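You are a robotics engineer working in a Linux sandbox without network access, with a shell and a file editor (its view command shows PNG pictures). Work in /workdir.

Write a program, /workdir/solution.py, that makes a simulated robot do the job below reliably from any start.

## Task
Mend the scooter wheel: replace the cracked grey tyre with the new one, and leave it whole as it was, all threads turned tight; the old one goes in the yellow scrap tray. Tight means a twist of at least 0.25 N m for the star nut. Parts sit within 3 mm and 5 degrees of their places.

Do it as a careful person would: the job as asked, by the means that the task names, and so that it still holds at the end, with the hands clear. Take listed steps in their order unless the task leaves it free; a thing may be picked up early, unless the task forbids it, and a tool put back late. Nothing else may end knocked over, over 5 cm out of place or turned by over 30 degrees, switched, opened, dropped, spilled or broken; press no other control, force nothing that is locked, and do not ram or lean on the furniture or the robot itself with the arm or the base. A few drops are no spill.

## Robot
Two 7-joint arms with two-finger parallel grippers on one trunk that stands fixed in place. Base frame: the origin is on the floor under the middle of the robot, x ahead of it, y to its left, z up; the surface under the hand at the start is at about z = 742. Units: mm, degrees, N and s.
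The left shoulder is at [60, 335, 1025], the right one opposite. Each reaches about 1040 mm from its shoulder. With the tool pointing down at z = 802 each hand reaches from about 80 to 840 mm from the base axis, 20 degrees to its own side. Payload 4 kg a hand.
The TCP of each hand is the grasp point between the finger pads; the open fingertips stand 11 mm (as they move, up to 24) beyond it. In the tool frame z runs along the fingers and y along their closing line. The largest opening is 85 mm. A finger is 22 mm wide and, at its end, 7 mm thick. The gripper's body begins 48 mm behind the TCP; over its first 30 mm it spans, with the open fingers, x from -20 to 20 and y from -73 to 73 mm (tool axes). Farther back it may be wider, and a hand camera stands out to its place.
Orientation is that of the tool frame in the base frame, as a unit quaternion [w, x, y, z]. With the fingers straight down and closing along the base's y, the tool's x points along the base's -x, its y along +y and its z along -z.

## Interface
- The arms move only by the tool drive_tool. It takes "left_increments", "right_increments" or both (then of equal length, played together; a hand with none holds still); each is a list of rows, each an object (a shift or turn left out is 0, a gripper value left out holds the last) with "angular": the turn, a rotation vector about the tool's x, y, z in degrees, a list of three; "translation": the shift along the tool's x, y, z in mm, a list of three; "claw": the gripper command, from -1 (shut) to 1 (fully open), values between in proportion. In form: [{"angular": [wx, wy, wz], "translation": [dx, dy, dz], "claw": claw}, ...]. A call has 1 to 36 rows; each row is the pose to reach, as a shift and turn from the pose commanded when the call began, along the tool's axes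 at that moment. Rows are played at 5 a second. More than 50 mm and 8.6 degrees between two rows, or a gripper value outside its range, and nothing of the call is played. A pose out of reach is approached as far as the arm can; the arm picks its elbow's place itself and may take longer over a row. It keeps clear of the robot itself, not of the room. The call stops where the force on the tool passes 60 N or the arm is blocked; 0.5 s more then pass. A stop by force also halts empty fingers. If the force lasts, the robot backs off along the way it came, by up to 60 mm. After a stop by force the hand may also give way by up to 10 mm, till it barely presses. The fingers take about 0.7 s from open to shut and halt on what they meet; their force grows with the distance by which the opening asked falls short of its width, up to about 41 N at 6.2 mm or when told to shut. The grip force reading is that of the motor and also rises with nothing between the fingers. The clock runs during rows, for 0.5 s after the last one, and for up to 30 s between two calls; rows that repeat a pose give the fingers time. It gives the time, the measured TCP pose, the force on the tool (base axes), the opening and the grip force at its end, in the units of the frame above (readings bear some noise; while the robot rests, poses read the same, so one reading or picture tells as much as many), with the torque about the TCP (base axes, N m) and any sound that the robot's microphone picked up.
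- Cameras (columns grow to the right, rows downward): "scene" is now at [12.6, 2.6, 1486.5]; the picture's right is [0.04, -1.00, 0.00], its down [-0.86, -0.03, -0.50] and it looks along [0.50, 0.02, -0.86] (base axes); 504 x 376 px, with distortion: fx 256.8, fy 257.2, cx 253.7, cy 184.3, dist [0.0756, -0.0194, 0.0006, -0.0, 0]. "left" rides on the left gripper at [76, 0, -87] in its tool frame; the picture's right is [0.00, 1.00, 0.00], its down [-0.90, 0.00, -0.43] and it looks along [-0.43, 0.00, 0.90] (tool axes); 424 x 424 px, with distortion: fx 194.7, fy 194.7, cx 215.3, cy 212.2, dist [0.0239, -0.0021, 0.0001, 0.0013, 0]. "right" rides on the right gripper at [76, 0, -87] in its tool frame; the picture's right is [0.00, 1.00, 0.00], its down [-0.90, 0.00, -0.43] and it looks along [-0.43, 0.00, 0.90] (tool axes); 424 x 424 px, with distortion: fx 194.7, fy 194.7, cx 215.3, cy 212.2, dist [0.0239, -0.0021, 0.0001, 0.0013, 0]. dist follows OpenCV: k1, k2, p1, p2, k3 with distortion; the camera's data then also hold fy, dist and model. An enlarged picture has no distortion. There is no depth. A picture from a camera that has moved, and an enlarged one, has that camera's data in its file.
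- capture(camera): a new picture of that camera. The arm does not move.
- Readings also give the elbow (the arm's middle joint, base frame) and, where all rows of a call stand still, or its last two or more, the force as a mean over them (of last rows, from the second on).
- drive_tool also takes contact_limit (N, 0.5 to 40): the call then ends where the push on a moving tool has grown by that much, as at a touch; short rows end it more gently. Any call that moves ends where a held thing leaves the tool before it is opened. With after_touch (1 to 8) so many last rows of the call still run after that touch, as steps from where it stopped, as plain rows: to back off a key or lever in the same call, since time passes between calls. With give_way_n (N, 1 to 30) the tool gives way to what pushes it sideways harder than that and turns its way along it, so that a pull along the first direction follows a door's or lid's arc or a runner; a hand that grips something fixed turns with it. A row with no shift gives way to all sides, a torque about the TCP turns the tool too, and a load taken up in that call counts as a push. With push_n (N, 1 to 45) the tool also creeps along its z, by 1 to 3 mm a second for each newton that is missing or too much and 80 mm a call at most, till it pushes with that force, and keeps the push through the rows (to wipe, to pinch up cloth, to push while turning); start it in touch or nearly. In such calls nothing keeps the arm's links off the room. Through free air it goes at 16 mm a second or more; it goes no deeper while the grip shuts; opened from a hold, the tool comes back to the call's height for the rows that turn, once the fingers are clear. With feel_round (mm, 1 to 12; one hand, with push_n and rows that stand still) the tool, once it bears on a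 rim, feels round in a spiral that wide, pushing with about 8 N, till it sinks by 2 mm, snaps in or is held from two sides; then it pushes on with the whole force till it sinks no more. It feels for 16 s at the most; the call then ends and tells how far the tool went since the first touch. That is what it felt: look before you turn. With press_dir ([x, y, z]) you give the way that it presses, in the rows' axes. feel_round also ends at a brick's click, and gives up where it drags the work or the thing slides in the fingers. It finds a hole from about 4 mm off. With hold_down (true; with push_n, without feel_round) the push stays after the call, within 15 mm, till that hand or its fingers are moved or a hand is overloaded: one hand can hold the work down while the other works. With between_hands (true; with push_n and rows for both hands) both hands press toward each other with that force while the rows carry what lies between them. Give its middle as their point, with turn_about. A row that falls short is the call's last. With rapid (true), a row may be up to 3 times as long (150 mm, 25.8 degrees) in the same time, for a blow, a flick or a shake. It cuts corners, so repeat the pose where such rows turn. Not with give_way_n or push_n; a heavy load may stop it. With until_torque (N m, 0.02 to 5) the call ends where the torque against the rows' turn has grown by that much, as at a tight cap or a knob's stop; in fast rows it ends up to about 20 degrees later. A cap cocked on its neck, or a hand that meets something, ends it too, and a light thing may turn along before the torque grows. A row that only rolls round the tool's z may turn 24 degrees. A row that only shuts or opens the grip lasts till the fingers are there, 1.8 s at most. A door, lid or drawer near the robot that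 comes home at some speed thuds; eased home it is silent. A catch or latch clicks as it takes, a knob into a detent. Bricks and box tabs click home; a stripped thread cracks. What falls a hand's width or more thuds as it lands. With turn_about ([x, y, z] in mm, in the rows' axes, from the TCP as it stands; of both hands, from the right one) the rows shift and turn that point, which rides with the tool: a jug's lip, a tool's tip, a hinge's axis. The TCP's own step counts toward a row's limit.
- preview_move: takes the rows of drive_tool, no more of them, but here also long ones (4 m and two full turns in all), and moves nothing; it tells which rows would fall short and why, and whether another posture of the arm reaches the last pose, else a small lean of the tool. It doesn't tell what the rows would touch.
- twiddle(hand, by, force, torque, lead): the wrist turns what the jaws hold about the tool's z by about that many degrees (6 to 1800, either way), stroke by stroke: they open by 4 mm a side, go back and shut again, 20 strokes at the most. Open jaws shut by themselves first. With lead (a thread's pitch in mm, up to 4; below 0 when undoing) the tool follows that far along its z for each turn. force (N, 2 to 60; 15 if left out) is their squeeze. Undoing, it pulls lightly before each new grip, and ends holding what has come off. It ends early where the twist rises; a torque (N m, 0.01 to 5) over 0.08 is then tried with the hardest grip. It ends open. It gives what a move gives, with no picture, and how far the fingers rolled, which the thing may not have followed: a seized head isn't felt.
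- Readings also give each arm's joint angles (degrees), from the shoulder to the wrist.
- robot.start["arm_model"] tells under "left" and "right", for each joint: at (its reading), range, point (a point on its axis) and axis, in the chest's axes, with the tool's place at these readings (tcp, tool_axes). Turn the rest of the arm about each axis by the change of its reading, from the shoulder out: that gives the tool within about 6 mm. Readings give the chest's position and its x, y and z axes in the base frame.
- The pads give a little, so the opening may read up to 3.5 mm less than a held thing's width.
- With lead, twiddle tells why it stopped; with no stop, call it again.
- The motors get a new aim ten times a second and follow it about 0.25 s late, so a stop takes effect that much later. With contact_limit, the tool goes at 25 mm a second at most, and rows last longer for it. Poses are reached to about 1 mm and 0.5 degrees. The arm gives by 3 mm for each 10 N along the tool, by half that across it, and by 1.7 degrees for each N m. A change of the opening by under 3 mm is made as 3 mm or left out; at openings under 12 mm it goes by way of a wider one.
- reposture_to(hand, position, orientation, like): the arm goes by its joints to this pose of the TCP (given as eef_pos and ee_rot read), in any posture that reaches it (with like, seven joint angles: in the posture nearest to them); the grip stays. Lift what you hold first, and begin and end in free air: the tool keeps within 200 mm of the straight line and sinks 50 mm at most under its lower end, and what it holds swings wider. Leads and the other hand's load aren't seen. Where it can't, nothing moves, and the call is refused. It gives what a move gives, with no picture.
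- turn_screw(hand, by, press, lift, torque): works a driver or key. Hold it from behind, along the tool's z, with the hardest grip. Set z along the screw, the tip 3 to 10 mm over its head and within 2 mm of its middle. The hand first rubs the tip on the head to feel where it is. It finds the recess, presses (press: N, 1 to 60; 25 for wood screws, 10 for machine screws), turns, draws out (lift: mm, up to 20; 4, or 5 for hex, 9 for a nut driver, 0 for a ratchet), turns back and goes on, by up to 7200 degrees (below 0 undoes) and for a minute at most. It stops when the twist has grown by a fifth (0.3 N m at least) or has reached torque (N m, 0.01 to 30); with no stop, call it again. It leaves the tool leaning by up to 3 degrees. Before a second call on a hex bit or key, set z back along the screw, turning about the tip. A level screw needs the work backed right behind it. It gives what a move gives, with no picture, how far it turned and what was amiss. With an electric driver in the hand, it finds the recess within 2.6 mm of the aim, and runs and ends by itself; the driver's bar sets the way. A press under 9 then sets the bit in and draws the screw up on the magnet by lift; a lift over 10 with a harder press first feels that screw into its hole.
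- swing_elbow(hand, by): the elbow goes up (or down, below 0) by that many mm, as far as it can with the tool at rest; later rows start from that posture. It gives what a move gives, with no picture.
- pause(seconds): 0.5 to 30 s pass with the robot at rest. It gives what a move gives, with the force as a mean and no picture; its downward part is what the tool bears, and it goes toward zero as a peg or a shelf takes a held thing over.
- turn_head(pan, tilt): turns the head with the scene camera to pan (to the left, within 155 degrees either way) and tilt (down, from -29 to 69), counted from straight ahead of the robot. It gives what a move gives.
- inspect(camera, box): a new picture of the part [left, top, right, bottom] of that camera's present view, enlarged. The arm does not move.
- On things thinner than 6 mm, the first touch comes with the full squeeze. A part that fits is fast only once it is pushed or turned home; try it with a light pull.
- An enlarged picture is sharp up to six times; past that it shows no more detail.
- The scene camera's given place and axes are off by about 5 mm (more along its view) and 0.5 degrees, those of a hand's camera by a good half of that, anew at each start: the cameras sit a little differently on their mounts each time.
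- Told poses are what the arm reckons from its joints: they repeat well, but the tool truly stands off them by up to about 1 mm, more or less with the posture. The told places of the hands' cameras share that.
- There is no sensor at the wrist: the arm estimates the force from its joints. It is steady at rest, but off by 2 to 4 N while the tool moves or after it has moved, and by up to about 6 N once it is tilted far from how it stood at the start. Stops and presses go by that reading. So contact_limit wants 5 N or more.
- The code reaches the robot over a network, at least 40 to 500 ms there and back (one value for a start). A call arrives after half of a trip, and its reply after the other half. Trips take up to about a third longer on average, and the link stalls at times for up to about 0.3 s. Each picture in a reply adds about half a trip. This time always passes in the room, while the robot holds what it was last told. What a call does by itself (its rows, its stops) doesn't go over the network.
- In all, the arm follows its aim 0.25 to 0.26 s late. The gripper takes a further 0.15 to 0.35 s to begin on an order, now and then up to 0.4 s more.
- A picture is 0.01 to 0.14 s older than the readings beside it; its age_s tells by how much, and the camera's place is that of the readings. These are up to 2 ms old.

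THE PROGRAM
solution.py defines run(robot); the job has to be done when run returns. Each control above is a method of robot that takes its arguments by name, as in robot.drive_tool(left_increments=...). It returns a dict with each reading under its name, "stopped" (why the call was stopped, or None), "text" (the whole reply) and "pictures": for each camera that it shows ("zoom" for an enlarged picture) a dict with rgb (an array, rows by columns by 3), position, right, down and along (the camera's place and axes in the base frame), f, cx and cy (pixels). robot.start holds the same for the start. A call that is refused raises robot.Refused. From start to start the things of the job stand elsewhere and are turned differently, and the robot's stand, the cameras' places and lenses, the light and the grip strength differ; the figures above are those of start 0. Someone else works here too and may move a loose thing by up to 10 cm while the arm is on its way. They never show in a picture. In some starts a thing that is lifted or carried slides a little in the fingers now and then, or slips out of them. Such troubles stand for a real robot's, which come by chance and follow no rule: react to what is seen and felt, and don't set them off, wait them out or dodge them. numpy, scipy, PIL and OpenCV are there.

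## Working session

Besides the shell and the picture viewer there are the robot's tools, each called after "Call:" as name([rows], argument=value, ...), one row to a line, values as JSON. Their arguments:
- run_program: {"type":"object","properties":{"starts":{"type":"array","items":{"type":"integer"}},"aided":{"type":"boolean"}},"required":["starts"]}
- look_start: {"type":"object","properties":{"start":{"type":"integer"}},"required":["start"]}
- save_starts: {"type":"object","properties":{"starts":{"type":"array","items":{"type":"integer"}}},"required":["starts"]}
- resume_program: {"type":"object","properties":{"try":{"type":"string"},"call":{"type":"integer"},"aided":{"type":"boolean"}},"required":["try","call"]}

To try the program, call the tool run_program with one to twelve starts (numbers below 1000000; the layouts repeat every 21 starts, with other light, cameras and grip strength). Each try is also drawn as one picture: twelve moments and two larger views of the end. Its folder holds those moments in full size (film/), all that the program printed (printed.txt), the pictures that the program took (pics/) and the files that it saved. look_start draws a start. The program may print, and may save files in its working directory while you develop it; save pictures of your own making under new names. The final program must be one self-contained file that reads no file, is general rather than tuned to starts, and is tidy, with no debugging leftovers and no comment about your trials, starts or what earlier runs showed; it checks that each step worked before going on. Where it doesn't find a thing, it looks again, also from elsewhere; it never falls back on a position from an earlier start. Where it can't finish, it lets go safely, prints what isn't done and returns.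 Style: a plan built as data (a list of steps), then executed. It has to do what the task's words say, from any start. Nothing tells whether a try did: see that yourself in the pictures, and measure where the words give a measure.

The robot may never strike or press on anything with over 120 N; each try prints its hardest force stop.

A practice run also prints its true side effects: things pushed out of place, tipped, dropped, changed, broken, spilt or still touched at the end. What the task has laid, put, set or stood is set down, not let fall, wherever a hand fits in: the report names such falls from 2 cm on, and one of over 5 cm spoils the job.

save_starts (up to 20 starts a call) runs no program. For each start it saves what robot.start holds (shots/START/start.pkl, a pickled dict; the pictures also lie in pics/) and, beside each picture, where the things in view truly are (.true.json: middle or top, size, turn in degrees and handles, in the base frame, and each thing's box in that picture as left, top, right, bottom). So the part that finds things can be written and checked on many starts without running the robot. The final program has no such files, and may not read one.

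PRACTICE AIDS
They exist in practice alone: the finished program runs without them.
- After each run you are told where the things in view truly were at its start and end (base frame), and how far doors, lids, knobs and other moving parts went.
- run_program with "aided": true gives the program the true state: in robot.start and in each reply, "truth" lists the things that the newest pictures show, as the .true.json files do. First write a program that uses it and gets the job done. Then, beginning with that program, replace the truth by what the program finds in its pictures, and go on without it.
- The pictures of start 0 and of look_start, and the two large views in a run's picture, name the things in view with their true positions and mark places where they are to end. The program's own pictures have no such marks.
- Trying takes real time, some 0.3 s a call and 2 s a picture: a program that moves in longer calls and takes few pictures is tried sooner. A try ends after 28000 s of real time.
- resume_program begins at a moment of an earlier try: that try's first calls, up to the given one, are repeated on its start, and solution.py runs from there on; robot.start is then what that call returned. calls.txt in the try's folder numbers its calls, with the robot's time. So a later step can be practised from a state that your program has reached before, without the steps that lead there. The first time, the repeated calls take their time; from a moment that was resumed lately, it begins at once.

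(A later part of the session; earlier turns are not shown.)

View /tmp/t.png

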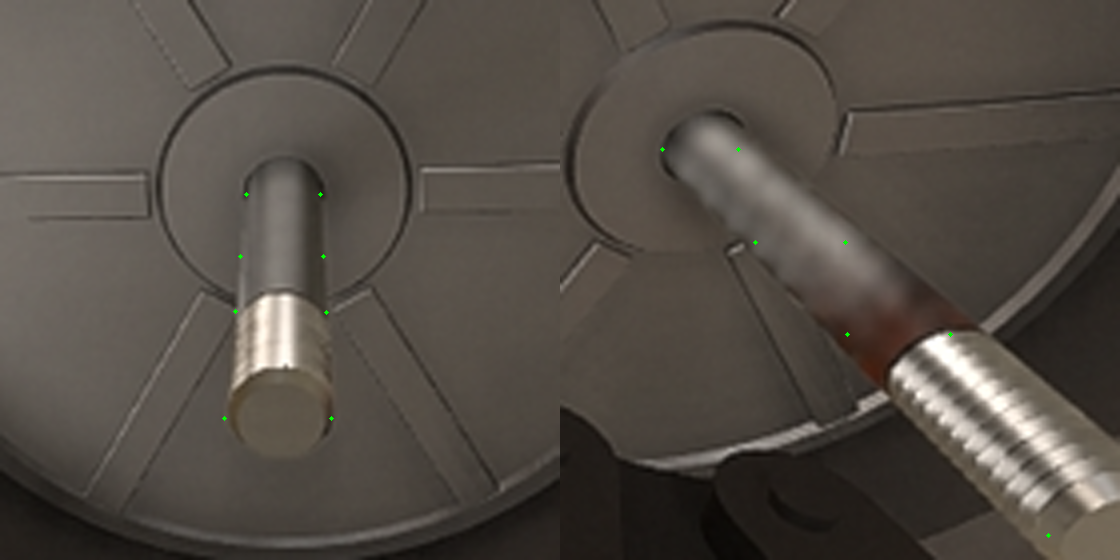

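```bash
cd /workdir/dev && wc -l p*.py && cat build.py && cat p7_job.py
```

```text
  100 p1_core.py
  121 p2_parts.py
  344 p3_vision.py
  238 p4_robot.py
  174 p5_table.py
  211 p6_shop.py
  446 p7_job.py
 1634 total
import glob,sys,base64,zlib
s=''.join(open(f).read() for f in sorted(glob.glob('/workdir/dev/p[0-9]_*.py')))
a=sys.argv[1:]
if a[:1]!=['final']:
    s+=open('/workdir/dev/harness.py').read()
    if a[:1]==['resume']:
        f=glob.glob('/workdir/runs/%03d_start%s/state_%04d.pkl'%(int(a[1].split('_')[0]),a[1].split('_')[1],int(a[2])))[0]
        s+='RESUME=%r\nPLAN=PLAN[%s]\n'%(base64.b64encode(zlib.compress(open(f,'rb').read())),a[3]); a=a[4:]
    for f in a: s+=open(f).read()
open('/workdir/solution.py','w').write(s); compile(s,'solution.py','exec')


# ---------------------------------------------------------------- the job

TIGHT = 0.5  # N m, with a margin over what the task asks
FEELERS = np.vstack([np.zeros((2, 3)), 1.6 * heading(np.arange(0, 360, 90))])  # tried around an aim
WOUND_BACK = -135.0  # the wrist angle from which the nut is started
PAD = 11.0           # half the width of a finger
PLAY = 26.0          # how much wider than a part the fingers are opened for it
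STEEPEST = 38        # the slant of the fingers at which a part can still be set down


def slant_of(hold):
    """The angle between the fingers and the bore of what they hold, about the closing line."""
    return bearing([-hold.R[2, 2], hold.R[0, 2]])


def footing(arm):
    """The held part's frame, or that of the side on which it is to lie if it is held crosswise."""
    quarters = round(slant_of(arm.hold) / 90)
    if quarters == 0:
        return arm.hold
    R = tipped(90 * quarters).R @ arm.hold.R
    half = arm.part.height / 2
    return Pose(arm.hold(half * UP) - R[:, 2] * (arm.part.grip_width / 2 if quarters % 2 else half), R)


def grip_on(arm, part, yaw, slant=0.0):
    """A tool pose in the part's frame: on a tyre's wall, else across the hub."""
    if part.grip_radius:
        inward = heading(yaw + 90 * np.sign(arm.model.shoulder[1]))
        return fingers_down(part.grip_height * UP - part.grip_radius * inward, yaw)
    length = finger_length(part.grip_width)
    pivot = part.grip_height - length + PAD * abs(heading(slant)).sum()
    pivot = pivot if abs(slant) <= 90 else part.height - pivot
    return fingers_down(pivot * UP, yaw) @ tipped(slant) @ Pose((PAD - length) * UP)


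def usual_wrist(arm, part):
    """A tyre is held by the wall that faces the shoulder, the rest with the wrist in the middle."""
    return 90 * np.sign(arm.model.shoulder[1]) if part.grip_radius else 0.0


def serves(arm, part, place):
    """Whether the arm reaches the part at that place, in its usual grip."""
    return arm.reaches(grip_on(arm, part, arm.azimuth(place) - usual_wrist(arm, part)).shifted(place))


def backed_off(tool):
    """The pose from which the fingers go straight in to that one."""
    return tool @ Pose(-(24 + 0.6 * (180 - tool.tilt)) * UP)


class Job(Workshop):
    """The steps of the repair."""

    def __init__(self, robot):
        super().__init__(robot)
        self.fitter = None        # the arm that works at the axle
        self.head_saw = None      # where the head camera saw the wheel
        self.failed_grips = []    # tool poses that the hand did not get to
        self.nut_started = False

    # ---- getting to know the table

    def find_wheel(self):
        for arm in self.arms:
            arm.swing_to(self.rest_pose(arm))
        for pan, tilt in ((0, 54), (30, 45), (-30, 45)):
            self.link.call("turn_head", pan=pan, tilt=tilt)
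            view = self.head.whole()
            for place in likely_places(view, WHEEL, at_height(500 * heading(pan), self.table), 480):
                self.head.learn_ground(view, at_height(0.85 * place, self.table))
                pose, share = find(self.head.close_up(WHEEL, level(place), 10), WHEEL, place, 40, LEVEL)
                if share >= WHEEL.sure:
                    self.poses = {part: pose.shifted(part.seat * UP) for part in (STAND, DISC, NUT)}
                    self.table, self.fitter, self.head_saw = pose.p[2], self.nearest_arm(pose.p), pose.p
                    return
        raise Trouble("the wheel is not to be found")

    def measure_wheel(self):
        """Find the axle by sight and the height by a touch of the brake disc."""
        arm = self.fitter
        self.hover(arm, self.viewpoint(NUT) + 60 * UP, 0)
        self.scan(self.eye[arm], NUT, self.seat(NUT).p, 70)
        self.locate(arm, NUT)
        self.poses[DISC] = Pose(self.poses[NUT].p - DISC.height * UP, self.poses[DISC].R)
        views, places = self.views_around(arm, DISC)
        reach = DISC_PLATE + finger_length(85)
        touch = fingers_down(np.mean(places[:3], axis=0) + reach * UP, arm.pose.yaw)
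        arm.move(touch.shifted(28 * UP), step=15)
        if not arm.sink(touch.shifted(-20 * UP)):
            raise Trouble("the brake disc was not felt")
        self.calibrate(arm, DISC, views, places, arm.pose.p[2] - reach)
        self.poses[STAND] = level(self.poses[DISC].p - DISC.seat * UP)
        self.table, self.first_yaw[DISC] = self.axle[2], self.poses[DISC].yaw
        for part in (NUT, RIM, OLD_TYRE, INNER_RIM):
            self.poses[part] = self.seat(part)
        self.head.mount = np.r_[(self.axle - self.head_saw) @ self.head.frame.told.R, 0, 0, 0]

    def survey(self):
        for part in (TRAY, NEW_TYRE):
            self.scan_from_head(part)
        self.chart(self.head.frame)
        for part in (RIM, DISC):
            next(self.free_spots(part, [self.fitter]))

    # ---- taking

    def choose_grip(self, arm, part, wrist):
        """The plainest grip on the part, as it lies, for which the hand has room and reach."""
        pose = self.settled(part)
        slants = [0] if part.grip_radius else [0, 12, 25, STEEPEST] + [90, 90 + STEEPEST, 180] * (part is NUT)

        def cost(yaw, slant):
            tool = pose @ grip_on(arm, part, yaw, slant)
            failures = sum(np.allclose(tool.R, other.R, atol=0.3) and apart(tool.p, other.p) < 15
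                           for other in self.failed_grips)
            return (2 * abs(slant) - tool.tilt - 60 * tool.R[2, 0] + 0.3 * abs(arm.wrist(tool) - wrist)
                    + 0.7 * abs(wrap(yaw - part.grip_turns[0], part.grip_turns[1])) + 40 * failures)

        options = product(range(0, 360, 15), {*slants, *(-slant for slant in slants)})
        for spare, option in product((9, 0), sorted(options, key=lambda option: cost(*option))):
            grip = grip_on(arm, part, *option)
            tool = pose @ grip
            before, aside = backed_off(tool), spare * at_height(tool.R[:, 1], 0)
            stages = [tool.shifted(aside), tool.shifted(-aside), before, before.shifted(35 * UP)]
            if (self.hand_fits(tool, part, part.grip_width)
                    and all(self.hand_fits(stage, part, part.grip_width + PLAY) for stage in stages)
                    and arm.at_ease(tool) and arm.at_ease(before)):
                return grip
        raise Trouble(f"the {arm.side} hand cannot get at the {part.name}")

    def straddle(self, arm, part, wrist):
        """Put the open fingers around the part, looking again at every stage of the way."""
        grip = self.choose_grip(arm, part, wrist)
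        self.failed_grips.append(self.poses[part] @ grip)
        arm.fingers(part.grip_width + PLAY)
        self.travel(arm, backed_off(self.settled(part) @ grip))
        for sure in (0.55, 0.35):
            before = self.poses[part] @ grip
            seen = self.glance(self.eye[arm], part, sure=sure)
            if not seen or norm(before.p - (self.poses[part] @ grip).p) > 7:
                raise Trouble(f"the {part.name} has moved")
            tool = self.settled(part) @ grip
            if arm.sink(tool, step=4, force=10) and norm(arm.pose.p - tool.p) > 2.5:
                raise Trouble(f"the fingers met something beside the {part.name}")
        self.failed_grips.pop()

    def take(self, arm, part, wrist):
        """Grip the part and raise it until it hangs free."""
        self.straddle(arm, part, wrist)
        threaded = self.on_axle(part)
        if threaded and part is RIM:
            self.first_yaw.setdefault(RIM, self.poses[RIM].yaw)
        hold = arm.pose.inverse() @ self.settled(part)
        if threaded and part is NUT:
            hold = self.unscrew(arm)
        else:
            arm.fingers(0)
        if not arm.holds(part):
            raise Trouble(f"the fingers did not close on the {part.name}")
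        arm.part, arm.hold = part, hold
        rise = self.table + STAND.height + 8 - (arm.pose @ hold).p[2] if threaded else self.draw_out(arm)
        way = [arm.pose.shifted(height * UP) for height in np.arange(5, max(rise, 1) + 5, 5)]
        stopped = arm.follow([arm.leaned(pose, pose(hold.p)) for pose in way + way[-1:]], contact_limit=35)
        if stopped:
            raise Trouble(stopped)
        self.check_hold(arm)

    def unscrew(self, arm):
        """Turn the nut until it comes off; give its pose in the fingers."""
        for _ in range(6):
            why = arm.twiddle(-1080, torque=1.5)
            if why and "come off" in why:
                return arm.pose.inverse() @ level(arm.pose.p - (NUT.grip_height + 3) * UP, arm.pose.yaw)
            if why:
                break
        raise Trouble(f"the star nut did not come off in the fingers ({why})")

    def draw_out(self, arm):
        """Draw the held part aside from under whatever is over it; tell how far to raise it then."""
        outline = (arm.pose @ arm.hold)(arm.part.outline()) + 4 * UP

        def hindrance(shift):
            way = np.vstack([np.linspace(0, shift, 6), np.linspace(shift, shift + 100 * UP, 20)])
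            return norm(shift) - 20 * min(self.clearance(outline + way[:, None], arm.part).min(), -1)

        shift = min((far * heading(a) for far in range(0, 100, 20) for a in range(0, 360, 30)), key=hindrance)
        if norm(shift) > 0:
            for leg in (4 * UP, shift):
                arm.move(arm.pose.shifted(leg), step=5, contact_limit=25)
        return CLEARANCE

    def check_hold(self, arm):
        """Make sure that the part is still in the fingers, and see how it sits there."""
        part = arm.part
        self.poses[part] = arm.pose @ arm.hold
        if not arm.holds(part):
            raise Trouble(f"the {part.name} is no longer held")
        view = self.glance(self.eye[arm], part, 10)
        if view is None:
            raise Trouble(f"the {part.name} sits askew in the fingers")
        arm.hold = view.tool.inverse() @ self.poses[part]

    # ---- putting

    def carrying(self, arm, place, wrist):
        """The tool pose that holds the part level at that place."""
        grip = footing(arm).inverse()
        return level(place, arm.azimuth(place) - wrist - grip.yaw) @ grip

    def steer(self, arm, place, wrist):
        arm.move(arm.leaned(self.carrying(arm, place, wrist), place), step=5)

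    def lower(self, arm, place, wrist, step=1.5, force=8.0):
        """Lower the held part toward that place until it bears; tell how far above it stayed."""
        arm.sink(arm.leaned(self.carrying(arm, place, wrist), place), step, force)
        return (arm.pose @ footing(arm)).p[2] - place[2]

    def let_go(self, arm):
        if arm.part:
            self.poses[arm.part] = arm.pose @ arm.hold
            self.booked.pop(arm.part, None)
        arm.part = arm.hold = None
        arm.fingers(min(max(arm.width, 30) + 13, 85))
        back = arm.pose @ Pose(-30 * UP)
        arm.move(arm.leaned(back, back.p), step=15)

    def set_down(self, arm, place, wrist):
        part = arm.part
        above = at_height(place, self.skyline(place, part.radius - 5, part) + CLEARANCE)
        self.travel(arm, self.carrying(arm, above, wrist))
        self.check_hold(arm)
        if self.lower(arm, place + 5 * UP, wrist, 4) > 4 or self.lower(arm, place - 6 * UP, wrist) > 12:
            raise Trouble(f"something is in the way of the {part.name}")
        self.let_go(arm)

    def put_aside(self, arm, arms):
        """Set the held part on the table, upright or else on its side with room to right it."""
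        part, slant = arm.part, slant_of(arm.hold)
        if abs(slant) < 20:
            wrist = usual_wrist(arm, part) or np.clip(arm.wrist(arm.pose), -120, 120)
            return self.set_down(arm, next(self.free_spots(part, arms)), wrist)
        for place in self.free_spots(part, arms, size=100):
            for wrist in (90, -90, 105, -105, 60, -60, 125, -125, 0):
                tool = self.carrying(arm, place + 2 * UP, wrist)
                regrip = tool @ tipped(90 * round(slant / 90) - np.sign(slant) * (90 - STEEPEST) - slant)
                camera_up = level(np.zeros(3), 180 * (regrip.R[2, 0] < 0))
                poses = [tool] if abs(slant) < 45 else [tool, regrip @ camera_up]
                if all(self.hand_fits(pose, part, 70) and arm.at_ease(pose) and arm.at_ease(backed_off(pose))
                       for pose in poses):
                    return self.set_down(arm, place, wrist)

    def line_up(self, arm, place, wrist):
        """Hold the part level at that place over the axle, checked by the camera."""
        if apart((arm.pose @ arm.hold).p, place) > 10:
            self.travel(arm, self.carrying(arm, place, wrist))
        else:
            self.steer(arm, place, wrist)
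        for _ in range(4):
            self.check_hold(arm)
            if apart(self.poses[arm.part].p, place) < 0.7 and self.poses[arm.part].tilt < 1.5:
                break
            self.steer(arm, place, wrist)

    def slide_on(self, arm):
        """Thread the held part on the axle and down to its seat, turned as it had been."""
        part, seat = arm.part, self.seat(arm.part)

        def wrist():
            angle = usual_wrist(arm, part) or arm.wrist(seat @ arm.hold.inverse())
            return angle if abs(angle) < 130 else wrap(angle, part.symmetry)

        height = INNER_RIM.seat + INNER_RIM.height if part.grip_radius else STAND.height
        for entry in self.axle + height * UP + FEELERS:
            self.line_up(arm, entry + 7 * UP, wrist())
            if self.lower(arm, entry - 8 * UP, wrist(), force=10) < 4:
                break
        else:
            raise Trouble(f"the {part.name} did not go on")
        middle = at_height((seat.p + self.poses[NEW_TYRE].p) / 2, seat.p[2]) if part is RIM else seat.p
        for tries, aim in enumerate(middle + FEELERS[1:]):
            if tries:
                self.lower(arm, at_height(aim, (arm.pose @ arm.hold).p[2] + 5), wrist(), force=20)
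            if self.lower(arm, aim + 4 * UP, wrist(), 3, 15) < 6:
                break
        else:
            raise Trouble(f"the {part.name} stuck on its way down")
        self.lower(arm, middle - 5 * UP, wrist())
        self.let_go(arm)

    def start_nut(self, arm):
        """Set the held nut on the axle's end and turn it until its thread withstands a pull."""
        for entry in self.axle + STAND.height * UP + FEELERS / 2:
            self.line_up(arm, entry + 6 * UP, WOUND_BACK)
            self.lower(arm, entry - 5 * UP, WOUND_BACK, 1)
            for _ in range(2):
                arm.play([{"angular": [0, 0, 8.0 * k]} for k in range(1, 18)], push_n=7,
                         turn_about=arm.hold.p.tolist())
            pressed = arm.pose.p[2]
            arm.play([{"translation": [0, 0, -2.0 * k]} for k in range(1, 7)])
            if arm.pose.p[2] < pressed + 2 and arm.holds(NUT):
                arm.play([{"translation": [0, 0, 7]}])
                self.nut_started = True
                return self.let_go(arm)
        raise Trouble("the nut's thread did not catch")

    # ---- whole steps

    def hands_for(self, part, goal):
        """The arm that is to take the part, and the one that can bring it to the goal."""
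        def aloft(place):
            return at_height(place, self.skyline(place, part.radius) + CLEARANCE)

        here, there = aloft(self.poses[part].p), aloft(self.poses[TRAY if goal == "tray" else STAND].p)
        able = [self.fitter]
        if part.grip_radius:
            able = [arm for arm in self.arms if serves(arm, part, there)] or [self.nearest_arm(there)]
            able.sort(key=lambda arm: arm is not self.fitter)
        for arm in able:
            if serves(arm, part, here):
                return arm, arm
        return self.nearest_arm(here), able[0]

    def arrived(self, part, goal):
        place = self.poses[part].p
        if goal == "table":
            return (self.rests(part, 0) and self.look_up(self.margin, place) > 80
                    and apart(place, self.axle) > STAND.radius + part.radius + 5)
        if goal == "tray":
            return self.rests(part, TRAY_FLOOR) and apart(place, self.poses[TRAY].p) < 60
        if part is NUT:
            return self.on_axle(NUT) and (self.nut_started or place[2] < self.table + STAND.height - 3)
        twist = wrap(self.poses[part].yaw - self.seat(part).yaw, part.symmetry or 1)
        return self.seated(part) and abs(twist) < 4

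    def shift(self, part, goal):
        """Bring the part from wherever it is to the table, the tray or the wheel, and see it there."""
        for _ in range(7):
            arm = self.ready(self.hands_for(part, goal)[0])
            wrist = WOUND_BACK if part is NUT and goal == "wheel" else usual_wrist(arm, part)
            at_hand = apart(arm.pose.p, self.poses[part].p) < 30
            self.locate(arm, part, np.clip(arm.wrist(arm.pose) if at_hand else wrist, -120, 120))
            if self.arrived(part, goal):
                self.booked.pop(part, None)
                return
            taker, bringer = self.hands_for(part, goal)
            if taker is not arm:
                continue
            self.take(arm, part, wrist)
            if goal == "table" or bringer is not arm or arm.hold.tilt < (176 if part is NUT else 172):
                self.put_aside(arm, [arm, bringer])
            elif goal == "tray":
                self.set_down(arm, at_height(self.poses[TRAY].p, self.table + TRAY_FLOOR), wrist)
            elif part is NUT:
                self.start_nut(arm)
            else:
                self.slide_on(arm)
        raise Trouble(f"the {part.name} did not get to the {goal}")

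    def scrap(self):
        self.scan_from_head(TRAY)
        self.shift(OLD_TYRE, "tray")

    def tighten(self):
        """Run the nut down and twist it tight; then see that it sits on the brake disc."""
        arm, why = self.fitter, None
        self.shift(NUT, "wheel")
        self.straddle(arm, NUT, 0)
        self.nut_started = False
        for _ in range(5):
            why = why or arm.twiddle(1080, torque=TIGHT)
        self.let_go(arm)
        self.poses[NUT] = self.seat(NUT)
        self.locate(arm, NUT, np.clip(arm.wrist(arm.pose), -120, 120))
        if not (why and "rose to the torque" in why and self.seated(NUT)):
            raise Trouble(f"the star nut is not tight ({why})")

    def finish(self):
        """With the hands clear, see that the cracked tyre still lies in the tray."""
        self.scan_from_head(TRAY)
        floor = at_height(self.poses[TRAY].p, self.table + TRAY_FLOOR)
        if not (self.scan(self.head, OLD_TYRE, floor, 60) and self.arrived(OLD_TYRE, "tray")):
            self.shift(OLD_TYRE, "tray")
            self.withdraw()

    def recover(self):
        """After a trouble: put down what is still held, and free the fingers."""
        arm = self.busy
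        if arm is None:
            return
        part = arm.part
        if part and arm.holds(part):
            with suppress(Trouble):
                place = next(self.free_spots(part, [arm])) + 0.5 * part.radius * UP
                self.travel(arm, self.carrying(arm, place, usual_wrist(arm, part)))
            arm.sink(arm.pose.shifted((self.table - arm.pose.p[2]) * UP), step=3)
        elif part:
            arm.part, lost = None, arm.pose @ arm.hold
            self.poses[part] = level(at_height(lost.p, self.table + 110), lost.yaw)
        self.let_go(arm)


Step = namedtuple("Step", "aim action arguments")

PLAN = [
    Step("find the wheel", Job.find_wheel, ()),
    Step("measure the wheel", Job.measure_wheel, ()),
    Step("survey the table", Job.survey, ()),
    Step("take off the star nut", Job.shift, (NUT, "table")),
    Step("take off the brake disc", Job.shift, (DISC, "table")),
    Step("take off the outer rim half", Job.shift, (RIM, "table")),
    Step("put the cracked tyre in the scrap tray", Job.scrap, ()),
    Step("fit the new tyre", Job.shift, (NEW_TYRE, "wheel")),
    Step("refit the outer rim half", Job.shift, (RIM, "wheel")),
    Step("refit the brake disc", Job.shift, (DISC, "wheel")),
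    Step("refit the star nut and turn it tight", Job.tighten, ()),
    Step("clear the hands and look the work over", Job.finish, ()),
]
ATTEMPTS = 5


def carry_out(job, step):
    for _ in range(ATTEMPTS):
        try:
            step.action(job, *step.arguments)
            return True
        except Trouble as trouble:
            print(f"trouble ({step.aim}): {trouble}")
        for _ in range(2):
            with suppress(Trouble):
                job.recover()
                break
    return False


def run(robot):
    job = Job(robot)
    for index, step in enumerate(PLAN):
        if not carry_out(job, step):
            with suppress(Trouble):
                job.withdraw()
            print("not done:", "; ".join(step.aim for step in PLAN[index:]))
            return
        print("done:", step.aim)
```

```bash
cd /workdir/dev && cat p1_core.py p2_parts.py p4_robot.py
```

```text
"""Change the tyre of a scooter wheel that is stacked on an upright axle.

Units are mm, degrees and N, in the robot's base frame. A part's own frame has its origin in
the middle of its underside and z along its bore.
"""
from collections import namedtuple
from contextlib import suppress
from dataclasses import dataclass
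from functools import partial
from itertools import combinations, product
from operator import itemgetter

import cv2
import numpy as np
from scipy import ndimage
from scipy.spatial.transform import Rotation

UP = np.array([0.0, 0.0, 1.0])
norm = np.linalg.norm


class Trouble(Exception):
    """A step did not come out as it should."""


# ---------------------------------------------------------------- geometry

def turn(vector):
    return Rotation.from_rotvec(vector, degrees=True).as_matrix()


def turn_vector(matrix):
    return Rotation.from_matrix(matrix).as_rotvec(degrees=True)


def heading(angle):
    a = np.radians(angle)
    return np.stack([np.cos(a), np.sin(a), np.zeros_like(a)], -1)


def bearing(vector):
    return float(np.degrees(np.arctan2(vector[1], vector[0])))


def wrap(angle, period=360.0):
    return (angle + period / 2) % period - period / 2


def at_height(point, z):
    return np.array([point[0], point[1], z], float)


def apart(a, b):
    """Level distance between points."""
    return norm(np.asarray(a)[..., :2] - np.asarray(b)[..., :2], axis=-1)


class Pose:
    def __init__(self, p, R=None):
        self.p = np.array(p, float)
        self.R = np.eye(3) if R is None else R

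    def __matmul__(self, other):
        return Pose(self.p + self.R @ other.p, self.R @ other.R)

    def __call__(self, points):
        return np.asarray(points, float) @ self.R.T + self.p

    def inverse(self):
        return Pose(-self.R.T @ self.p, self.R.T)

    def shifted(self, by):
        return Pose(self.p + by, self.R)

    def nudged(self, by):
        """Shifted by by[:3] and turned by by[3:6], both in the outer axes."""
        return Pose(self.p + by[:3], turn(by[3:6]) @ self.R)

    @property
    def yaw(self):
        return bearing(self.R[:, 0])

    @property
    def tilt(self):
        return float(np.degrees(np.arccos(np.clip(self.R[2, 2], -1, 1))))


def level(p, yaw=0.0):
    return Pose(p, turn(yaw * UP))


def tipped(angle):
    """A turn about the y axis, which in a tool is the fingers' closing line."""
    return Pose(np.zeros(3), turn([0, angle, 0]))


def fingers_down(p, yaw):
    """A tool pose that points down, with its camera standing out toward yaw."""
    return Pose(p, turn(yaw * UP) @ np.diag([1.0, -1.0, -1.0]))


# ---------------------------------------------------------------- the parts

# Points on a part's edges. Bulge holds the half axes of a rounded profile, whose outline depends
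# on the viewpoint; line marks a thin bright stripe instead of a step.
Edges = namedtuple("Edges", "points normals bulge line")


def curve(points, normals, bulge=(0.0, 0.0), line=False):
    n = len(points)
    return Edges(points, np.broadcast_to(normals, (n, 3)), np.tile(bulge, (n, 1)), np.full(n, line))


def joined(*curves):
    return Edges(*(np.concatenate(column) for column in zip(*curves)))


def ring(radius, z, count, centre=0.0, **kind):
    out = heading(np.arange(count) * 360 / count)
    return curve(centre + radius * out + z * UP, out, **kind)


def straight(angle, start, end, side, z, count):
    along, across = heading(angle), heading(angle + 90)
    return curve(np.linspace(start, end, count)[:, None] * along + side * across + z * UP, across)


def star(z):
    def outline(angle):
        radius = np.interp(abs(wrap(angle, 60)), [0, 10, 20, 30], [23.0, 21.8, 19.5, 18.3])
        return radius[:, None] * heading(angle)

    angles = np.arange(2.5, 360, 5)
    out = np.cross(outline(angles + 0.5) - outline(angles - 0.5), UP)
    return curve(outline(angles) + z * UP, out / norm(out, axis=1)[:, None])


def redness(rgb, ground):
    r, g, b = np.moveaxis(rgb, -1, 0)
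    return np.clip(((r - g - np.maximum(g - b, 0)) / (r + 10) - 0.15) / 0.2, 0, 1)


def yellowness(rgb):
    r, g, b = np.moveaxis(rgb, -1, 0)
    return (1 - (b + 8) / (np.minimum(r, g) + 8)) * (g > 0.45 * r)


def warmth(rgb):
    return np.log((rgb[..., :2].mean(-1) + 5) / (rgb[..., 2] + 5))


def greyness(rgb, ground):
    return np.clip((warmth(ground) - warmth(rgb)) / 0.15, 0, 1)


def darkness(rgb, ground):
    dark = np.clip((0.7 - rgb[..., :2].sum(-1) / ground[:2].sum()) / 0.3, 0, 1)
    return dark * np.clip(1 + (warmth(ground) - warmth(rgb)) / 0.25, 0, 1) * (1 - redness(rgb, ground))


@dataclass(eq=False)
class Part:
    name: str
    radius: float
    height: float
    edges: Edges
    body: list                 # solid rings that hide edges: (inner, outer, low, high)
    circles: list = None       # (radius, z) of the circles that it is searched by
    colour: tuple = None       # (test, inner, outer, z) of a ring that has its typical colour
    sure: float = 0.55         # the agreement with a picture from which it counts as seen
    symmetry: float = 0.0      # the turn after which it looks the same; 0 if it is round
    seat: float = 0.0          # its underside above the table, when it is on the axle
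    grip_width: float = 0.0
    grip_height: float = 0.0   # the TCP above its underside
    grip_radius: float = 0.0   # 0 for a grip across the hub, else the middle of the wall
    grip_turns: tuple = (0, 1)  # the first turn at which a grip sits best, and the step to the next

    def outline(self):
        return np.vstack([ring(outer, z, 24).points for _, outer, *ends in self.body for z in ends])


NUT = Part(
    "star nut", 23, 24, joined(star(24), star(8), ring(6.2, 24, 32), ring(6.2, 0, 24), ring(14, 0, 40)),
    [(6.2, 19.5, 8, 24), (6.2, 14, 0, 8)], [(6.2, 24)], (darkness, 8, 18, 17),
    sure=0.73, symmetry=60, seat=116, grip_width=43, grip_height=25, grip_turns=(0, 60))
DISC = Part(
    "brake disc", 60, 16,
    joined(ring(60, 2, 90), ring(16.9, 15, 32), ring(6.45, 16, 16),
           *(ring(8.8, 2, 16, 34 * heading(a)) for a in range(0, 360, 60))),
    [(6.5, 60, 0, 2), (6.5, 17, 2, 15)], [(60, 2), (16.9, 15)], (darkness, 8, 16, 10),
    symmetry=60, seat=100, grip_width=33, grip_height=27.5, grip_turns=(15, 30))
RIM = Part(
    "outer rim half", 88, 45,
    joined(ring(87.9, 24.8, 140), ring(6.4, 45, 24), ring(19.3, 44.8, 24),
           *(straight(a, 30, 68, side, 25.3, 6) for a in range(0, 360, 60) for side in (-3.6, 3.6))),
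    [(6.5, 75, 0, 22), (6.5, 88, 22, 25), (6.5, 20, 25, 44)], [(88, 25), (6.4, 45)],
    (redness, 64, 85, 25), symmetry=60, seat=55, grip_width=39, grip_height=54, grip_turns=(15, 30))
TYRE_BORE = joined(ring(77.4, 41.8, 90), ring(77.5, 2.3, 60))
TYRE_WALL = (77.6, 99, 2.3, 41.8)
OLD_TYRE = Part(
    "cracked grey tyre", 105.5, 44, joined(TYRE_BORE, ring(100.7, 22, 120, bulge=(4.8, 16.4))),
    [TYRE_WALL, (99, 104, 17, 27)], [(77.4, 41.8), (104, 32)], (greyness, 81, 98, 44),
    seat=33.3, grip_width=27, grip_height=49, grip_radius=90.3)
NEW_TYRE = Part(
    "new tyre", 108, 44, joined(TYRE_BORE, ring(92.5, 44.1, 200, line=True)),
    [TYRE_WALL, (99, 107, 10, 34)], [(77.4, 41.8), (92.5, 44.1)], (darkness, 80, 102, 28),
    seat=33.3, grip_width=29, grip_height=48.5, grip_radius=91.6)
WHEEL = Part(
    "wheel", 105.5, 140,
    joined(ring(60, 102, 90), ring(87.9, 79.8, 120), ring(100.7, 55.3, 120, bulge=(4.8, 16.4))),
    [(0, 22, 102, 140), (0, 60, 100, 102), (0, 87, 75, 79), (0, 99, 35.6, 75), (99, 104, 50, 60)],
    [(88, 79.8), (60, 102)], (redness, 64, 85, 80))
INNER_RIM = Part("inner rim half", 88, 25, None, [(6.5, 88, 0, 3), (6.5, 76, 3, 24)], seat=30.3)
STAND = Part("stand", 115, 128, None, [(0, 90, 0, 12), (0, 6, 12, 128)])
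TRAY = Part("yellow scrap tray", 184, 30, None, [(0, 175, 0, 28)])

TRAY_SIDE = 260.0
TRAY_FLOOR = 4.0
DISC_PLATE = 2.0
PITCH = 1.75
NUT_OVERTURNED = Pose(32 * UP, turn([180, 0, 0]))  # its star stays in the same place

# ---------------------------------------------------------------- the robot

class Link:
    """The robot with its latest readings."""

    def __init__(self, robot):
        self.robot, self.readings = robot, robot.start

    def call(self, control, **arguments):
        try:
            reply = getattr(self.robot, control)(**arguments)
        except self.robot.Refused as why:
            raise Trouble(f"{control} was refused: {why}") from why
        if "left_eef_pos" in reply:
            self.readings = reply
        return reply


ELBOW_UP = np.array([0.0, 40, 0, 80, 0, 60, 0])
ROW_TURN = 7.5


class Kinematics:
    def __init__(self, start, side):
        model = start["arm_model"][side]
        chest = Pose(start["chest position"], np.array(start["chest axes"]).T)
        self.zero = np.array(model["at"])
        self.limits = np.vstack([np.array(model["range"][:6]) + [4, -4], [-360, 360]])
        self.points = chest(model["point"])
        self.axes = np.array([chest.R @ axis / norm(axis) for axis in model["axis"]])
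        self.tool = chest @ Pose(model["tcp"], turn(turn_vector(np.array(model["tool_axes"]).T)))
        self.shoulder = self.points[0]
        self.wrist_sense = -np.sign(self.forward(ELBOW_UP)[2][6, 2])

    def forward(self, joints):
        link, points, axes = Pose(np.zeros(3)), [], []
        for point, axis, R in zip(self.points, self.axes, turn(self.axes * (joints - self.zero)[:, None])):
            points.append(link(point))
            axes.append(link.R @ axis)
            link = link @ Pose(point - R @ point, R)
        return link @ self.tool, np.array(points), np.array(axes)

    def posture(self, pose):
        """Joint angles that reach the pose with the elbow up, or None."""
        joints = ELBOW_UP.copy()
        joints[0] = bearing(pose.p - self.shoulder) * self.axes[0, 2]
        joints[6] = wrap(self.forward(joints)[0].yaw - pose.yaw) * self.wrist_sense
        moving = [0, 1, 3, 4, 5, 6]
        for _ in range(25):
            joints = np.clip(joints, *self.limits.T)
            tool, points, axes = self.forward(joints)
            error = np.r_[pose.p - tool.p, 300 * np.radians(turn_vector(pose.R @ tool.R.T))]
            if norm(error) < 0.3:
                return joints
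            slope = np.vstack([np.cross(axes, tool.p - points).T, 300 * axes.T])[:, moving]
            step = np.degrees(np.linalg.solve(slope.T @ slope + 25 * np.eye(6), slope.T @ error))
            joints[moving] += step * min(1, 20 / abs(step).max())
        return None


def in_rows(start, end):
    """Poses up to the end, no farther apart than a row may go."""
    step = np.r_[end.p - start.p, turn_vector(end.R @ start.R.T)]
    count = int(max(norm(step[:3]) / 47, norm(step[3:]) / 8)) + 1
    return [start.nudged(step * k / count) for k in range(1, count + 1)]


def claw(width):
    return float(np.clip(width / 42.5 - 1, -1, 1))


class Arm:
    def __init__(self, link, side):
        self.link, self.side = link, side
        self.model = Kinematics(link.readings, side)
        self.part = None       # what it holds
        self.hold = None       # that part's pose in the tool frame

    def reading(self, name):
        return np.array(self.link.readings[f"{self.side}_{name}"], float)

    @property
    def pose(self):
        w, x, y, z = self.reading("ee_rot")
        return Pose(self.reading("eef_pos"), Rotation.from_quat([x, y, z, w]).as_matrix())

    @property
    def width(self):
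        return float(self.reading("width"))

    def holds(self, part):
        return abs(self.width - part.grip_width) < 6 and self.reading("grip_force") > 10

    def azimuth(self, point):
        return bearing(point - self.model.shoulder)

    def stretch(self, point):
        return apart(point, self.model.shoulder)

    def wrist(self, pose):
        """About the last joint's angle at a pose that points down."""
        return wrap(self.azimuth(pose.p) - pose.yaw)

    def reaches(self, pose, spare=2.0):
        return self.model.posture(pose.shifted(spare * heading(self.azimuth(pose.p)))) is not None

    def at_ease(self, pose):
        """Whether it reaches the pose with the last joint well inside its range."""
        joints = self.model.posture(pose)
        return joints is not None and abs(wrap(joints[6])) < 152 and self.reaches(pose)

    def leaned(self, pose, pivot):
        """The pose, leaning about the pivot toward the shoulder as far as reach demands."""
        axis = heading(self.azimuth(pose.p) - 90)
        for angle in np.r_[0:5:0.5, 5:21:2] if pose.tilt > 165 else ():
            R = turn(angle * axis)
            trial = Pose(pivot + R @ (pose.p - pivot), R @ pose.R)
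            if self.reaches(trial):
                return trial
        return pose

    def play(self, rows, **options):
        return self.link.call("drive_tool", **{f"{self.side}_increments": rows}, **options)

    def turning(self, goal):
        """The turn to the goal the way that the wrist allows: its size, and the axes at each share."""
        start, joint = self.pose, self.reading("joint angles")[6] * self.model.wrist_sense
        roll = (self.azimuth(goal.p) - self.azimuth(start.p)
                + joint + wrap(self.wrist(start) - joint) - self.wrist(goal))
        lean = turn_vector(goal.R @ turn(roll * UP) @ start.R.T)
        return abs(roll) + norm(lean), lambda t: turn(t * lean) @ start.R @ turn(-t * roll * UP)

    def follow(self, way, **options):
        """Go through the poses; tell why the arm stopped, if it did."""
        way = [pose for start, end in zip([self.pose] + way, way) for pose in in_rows(start, end)]
        while way:
            back, rows = self.pose.inverse(), []
            while way and len(rows) < 36 and not (rows and norm(rows[-1]["angular"]) > 160):
                pose, way = back @ way[0], way[1:]
                rows.append({"translation": pose.p.tolist(), "angular": turn_vector(pose.R).tolist()})
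            reply = self.play(rows, **options)
            if reply["stopped"] or "out of reach" in reply["text"]:
                return reply["stopped"]
        return None

    def drive(self, goal, step=40.0, rest=0, **options):
        """Go straight to the goal and rest there for so many rows."""
        start, (angle, axes) = self.pose.p, self.turning(goal)
        count = int(np.ceil(max(norm(goal.p - start) / step, angle / ROW_TURN, 1)))
        shares = np.r_[1:count + 1, [count] * rest] / count
        return self.follow([Pose(start + t * (goal.p - start), axes(t)) for t in shares], **options)

    def short_of(self, goal):
        return max(norm(goal.p - self.pose.p), norm(turn_vector(goal.R @ self.pose.R.T)))

    def move(self, goal, step=40.0, **options):
        """Go to the goal through free air."""
        for _ in range(4):
            stopped = self.drive(goal, step, rest=1, **options)
            if stopped:
                raise Trouble(stopped)
            if self.short_of(goal) < 4:
                return
        raise Trouble(f"the {self.side} hand fell short of {goal.p.round()}")

    def sink(self, goal, step=1.5, force=8.0):
        """Move slowly toward the goal until the tool bears on something; tell whether it did."""
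        stopped = self.drive(goal, step, contact_limit=force)
        if stopped and "left the tool" in stopped:
            raise Trouble(stopped)
        return bool(stopped) or self.pose.p[2] > goal.p[2] + 2.5

    def swing_to(self, goal):
        """Go by the joints to the goal, into the posture with the elbow up."""
        joints = self.model.posture(goal)
        if joints is None:
            raise Trouble(f"the {self.side} hand cannot reach {goal.p.round()}")
        x, y, z, w = Rotation.from_matrix(goal.R).as_quat().tolist()
        self.link.call("reposture_to", hand=self.side, position=goal.p.tolist(),
                       orientation=[w, x, y, z], like=joints.tolist())

    def raise_elbow(self):
        """The elbow sags sideways over many moves, which takes joints toward their ends."""
        if abs(self.reading("joint angles")[2]) > 50:
            with suppress(Trouble):
                self.link.call("swing_elbow", hand=self.side, by=200)

    def fingers(self, width):
        for _ in range(3):
            self.play([{"claw": claw(width)}])
            if self.width > width - 4:
                return

    def twiddle(self, by, **options):
        """Turn the nut between the fingers stroke by stroke; tell why that ended early, if it did."""
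        return self.link.call("twiddle", hand=self.side, by=float(by),
                              lead=float(np.sign(by) * PITCH), **options)["stopped"]


class Camera:
    def __init__(self, link, name, arm=None):
        self.link, self.name, self.arm = link, name, arm
        self.mount = np.zeros(6)     # its error: shift and turn in its own axes
        self.ground = None           # the colour that the table has in it
        self.frame = View(link.readings["pictures"][name], self.mount, None)
        if arm:
            self.on_tool = arm.pose.inverse() @ self.frame.told

    def view(self, picture):
        view = View(picture, self.mount, self.ground)
        if self.arm:
            view.tool, view.width = view.told @ self.on_tool.inverse(), self.arm.width
            view.set_mount(self.mount)
        return view

    def whole(self):
        self.frame = self.view(self.link.call("capture", camera=self.name)["pictures"][self.name])
        return self.frame

    def learn_ground(self, view, around):
        """Note the colour that the table has in this camera, around a point on it."""
        pixels = view.project(level_grid(around, 260, 10) + around[2] * UP)
        self.ground = view.ground = np.median(sample(view.rgb, pixels)[view.shows(pixels)], axis=0)

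    def close_up(self, part, pose, margin):
        """An enlarged picture of the part, with so much room around it."""
        camera = self.frame.mounted(self.mount)
        if self.arm:
            camera = self.arm.pose @ self.on_tool @ self.frame.told.inverse() @ camera
        outline = [ring(part.radius + margin, z, 24).points for z in (0, part.height)]
        size = self.frame.size
        pixels = np.clip(self.frame.project(pose(np.vstack(outline)), camera), 0, size)
        half = size * max((np.ptp(pixels, axis=0) / size).max(), 0.2) / 2
        middle = np.clip((pixels.min(0) + pixels.max(0)) / 2, half, size - half)
        box = [int(round(value)) for value in np.r_[middle - half, middle + half]]
        return self.view(self.link.call("inspect", camera=self.name, box=box)["pictures"]["zoom"])
```

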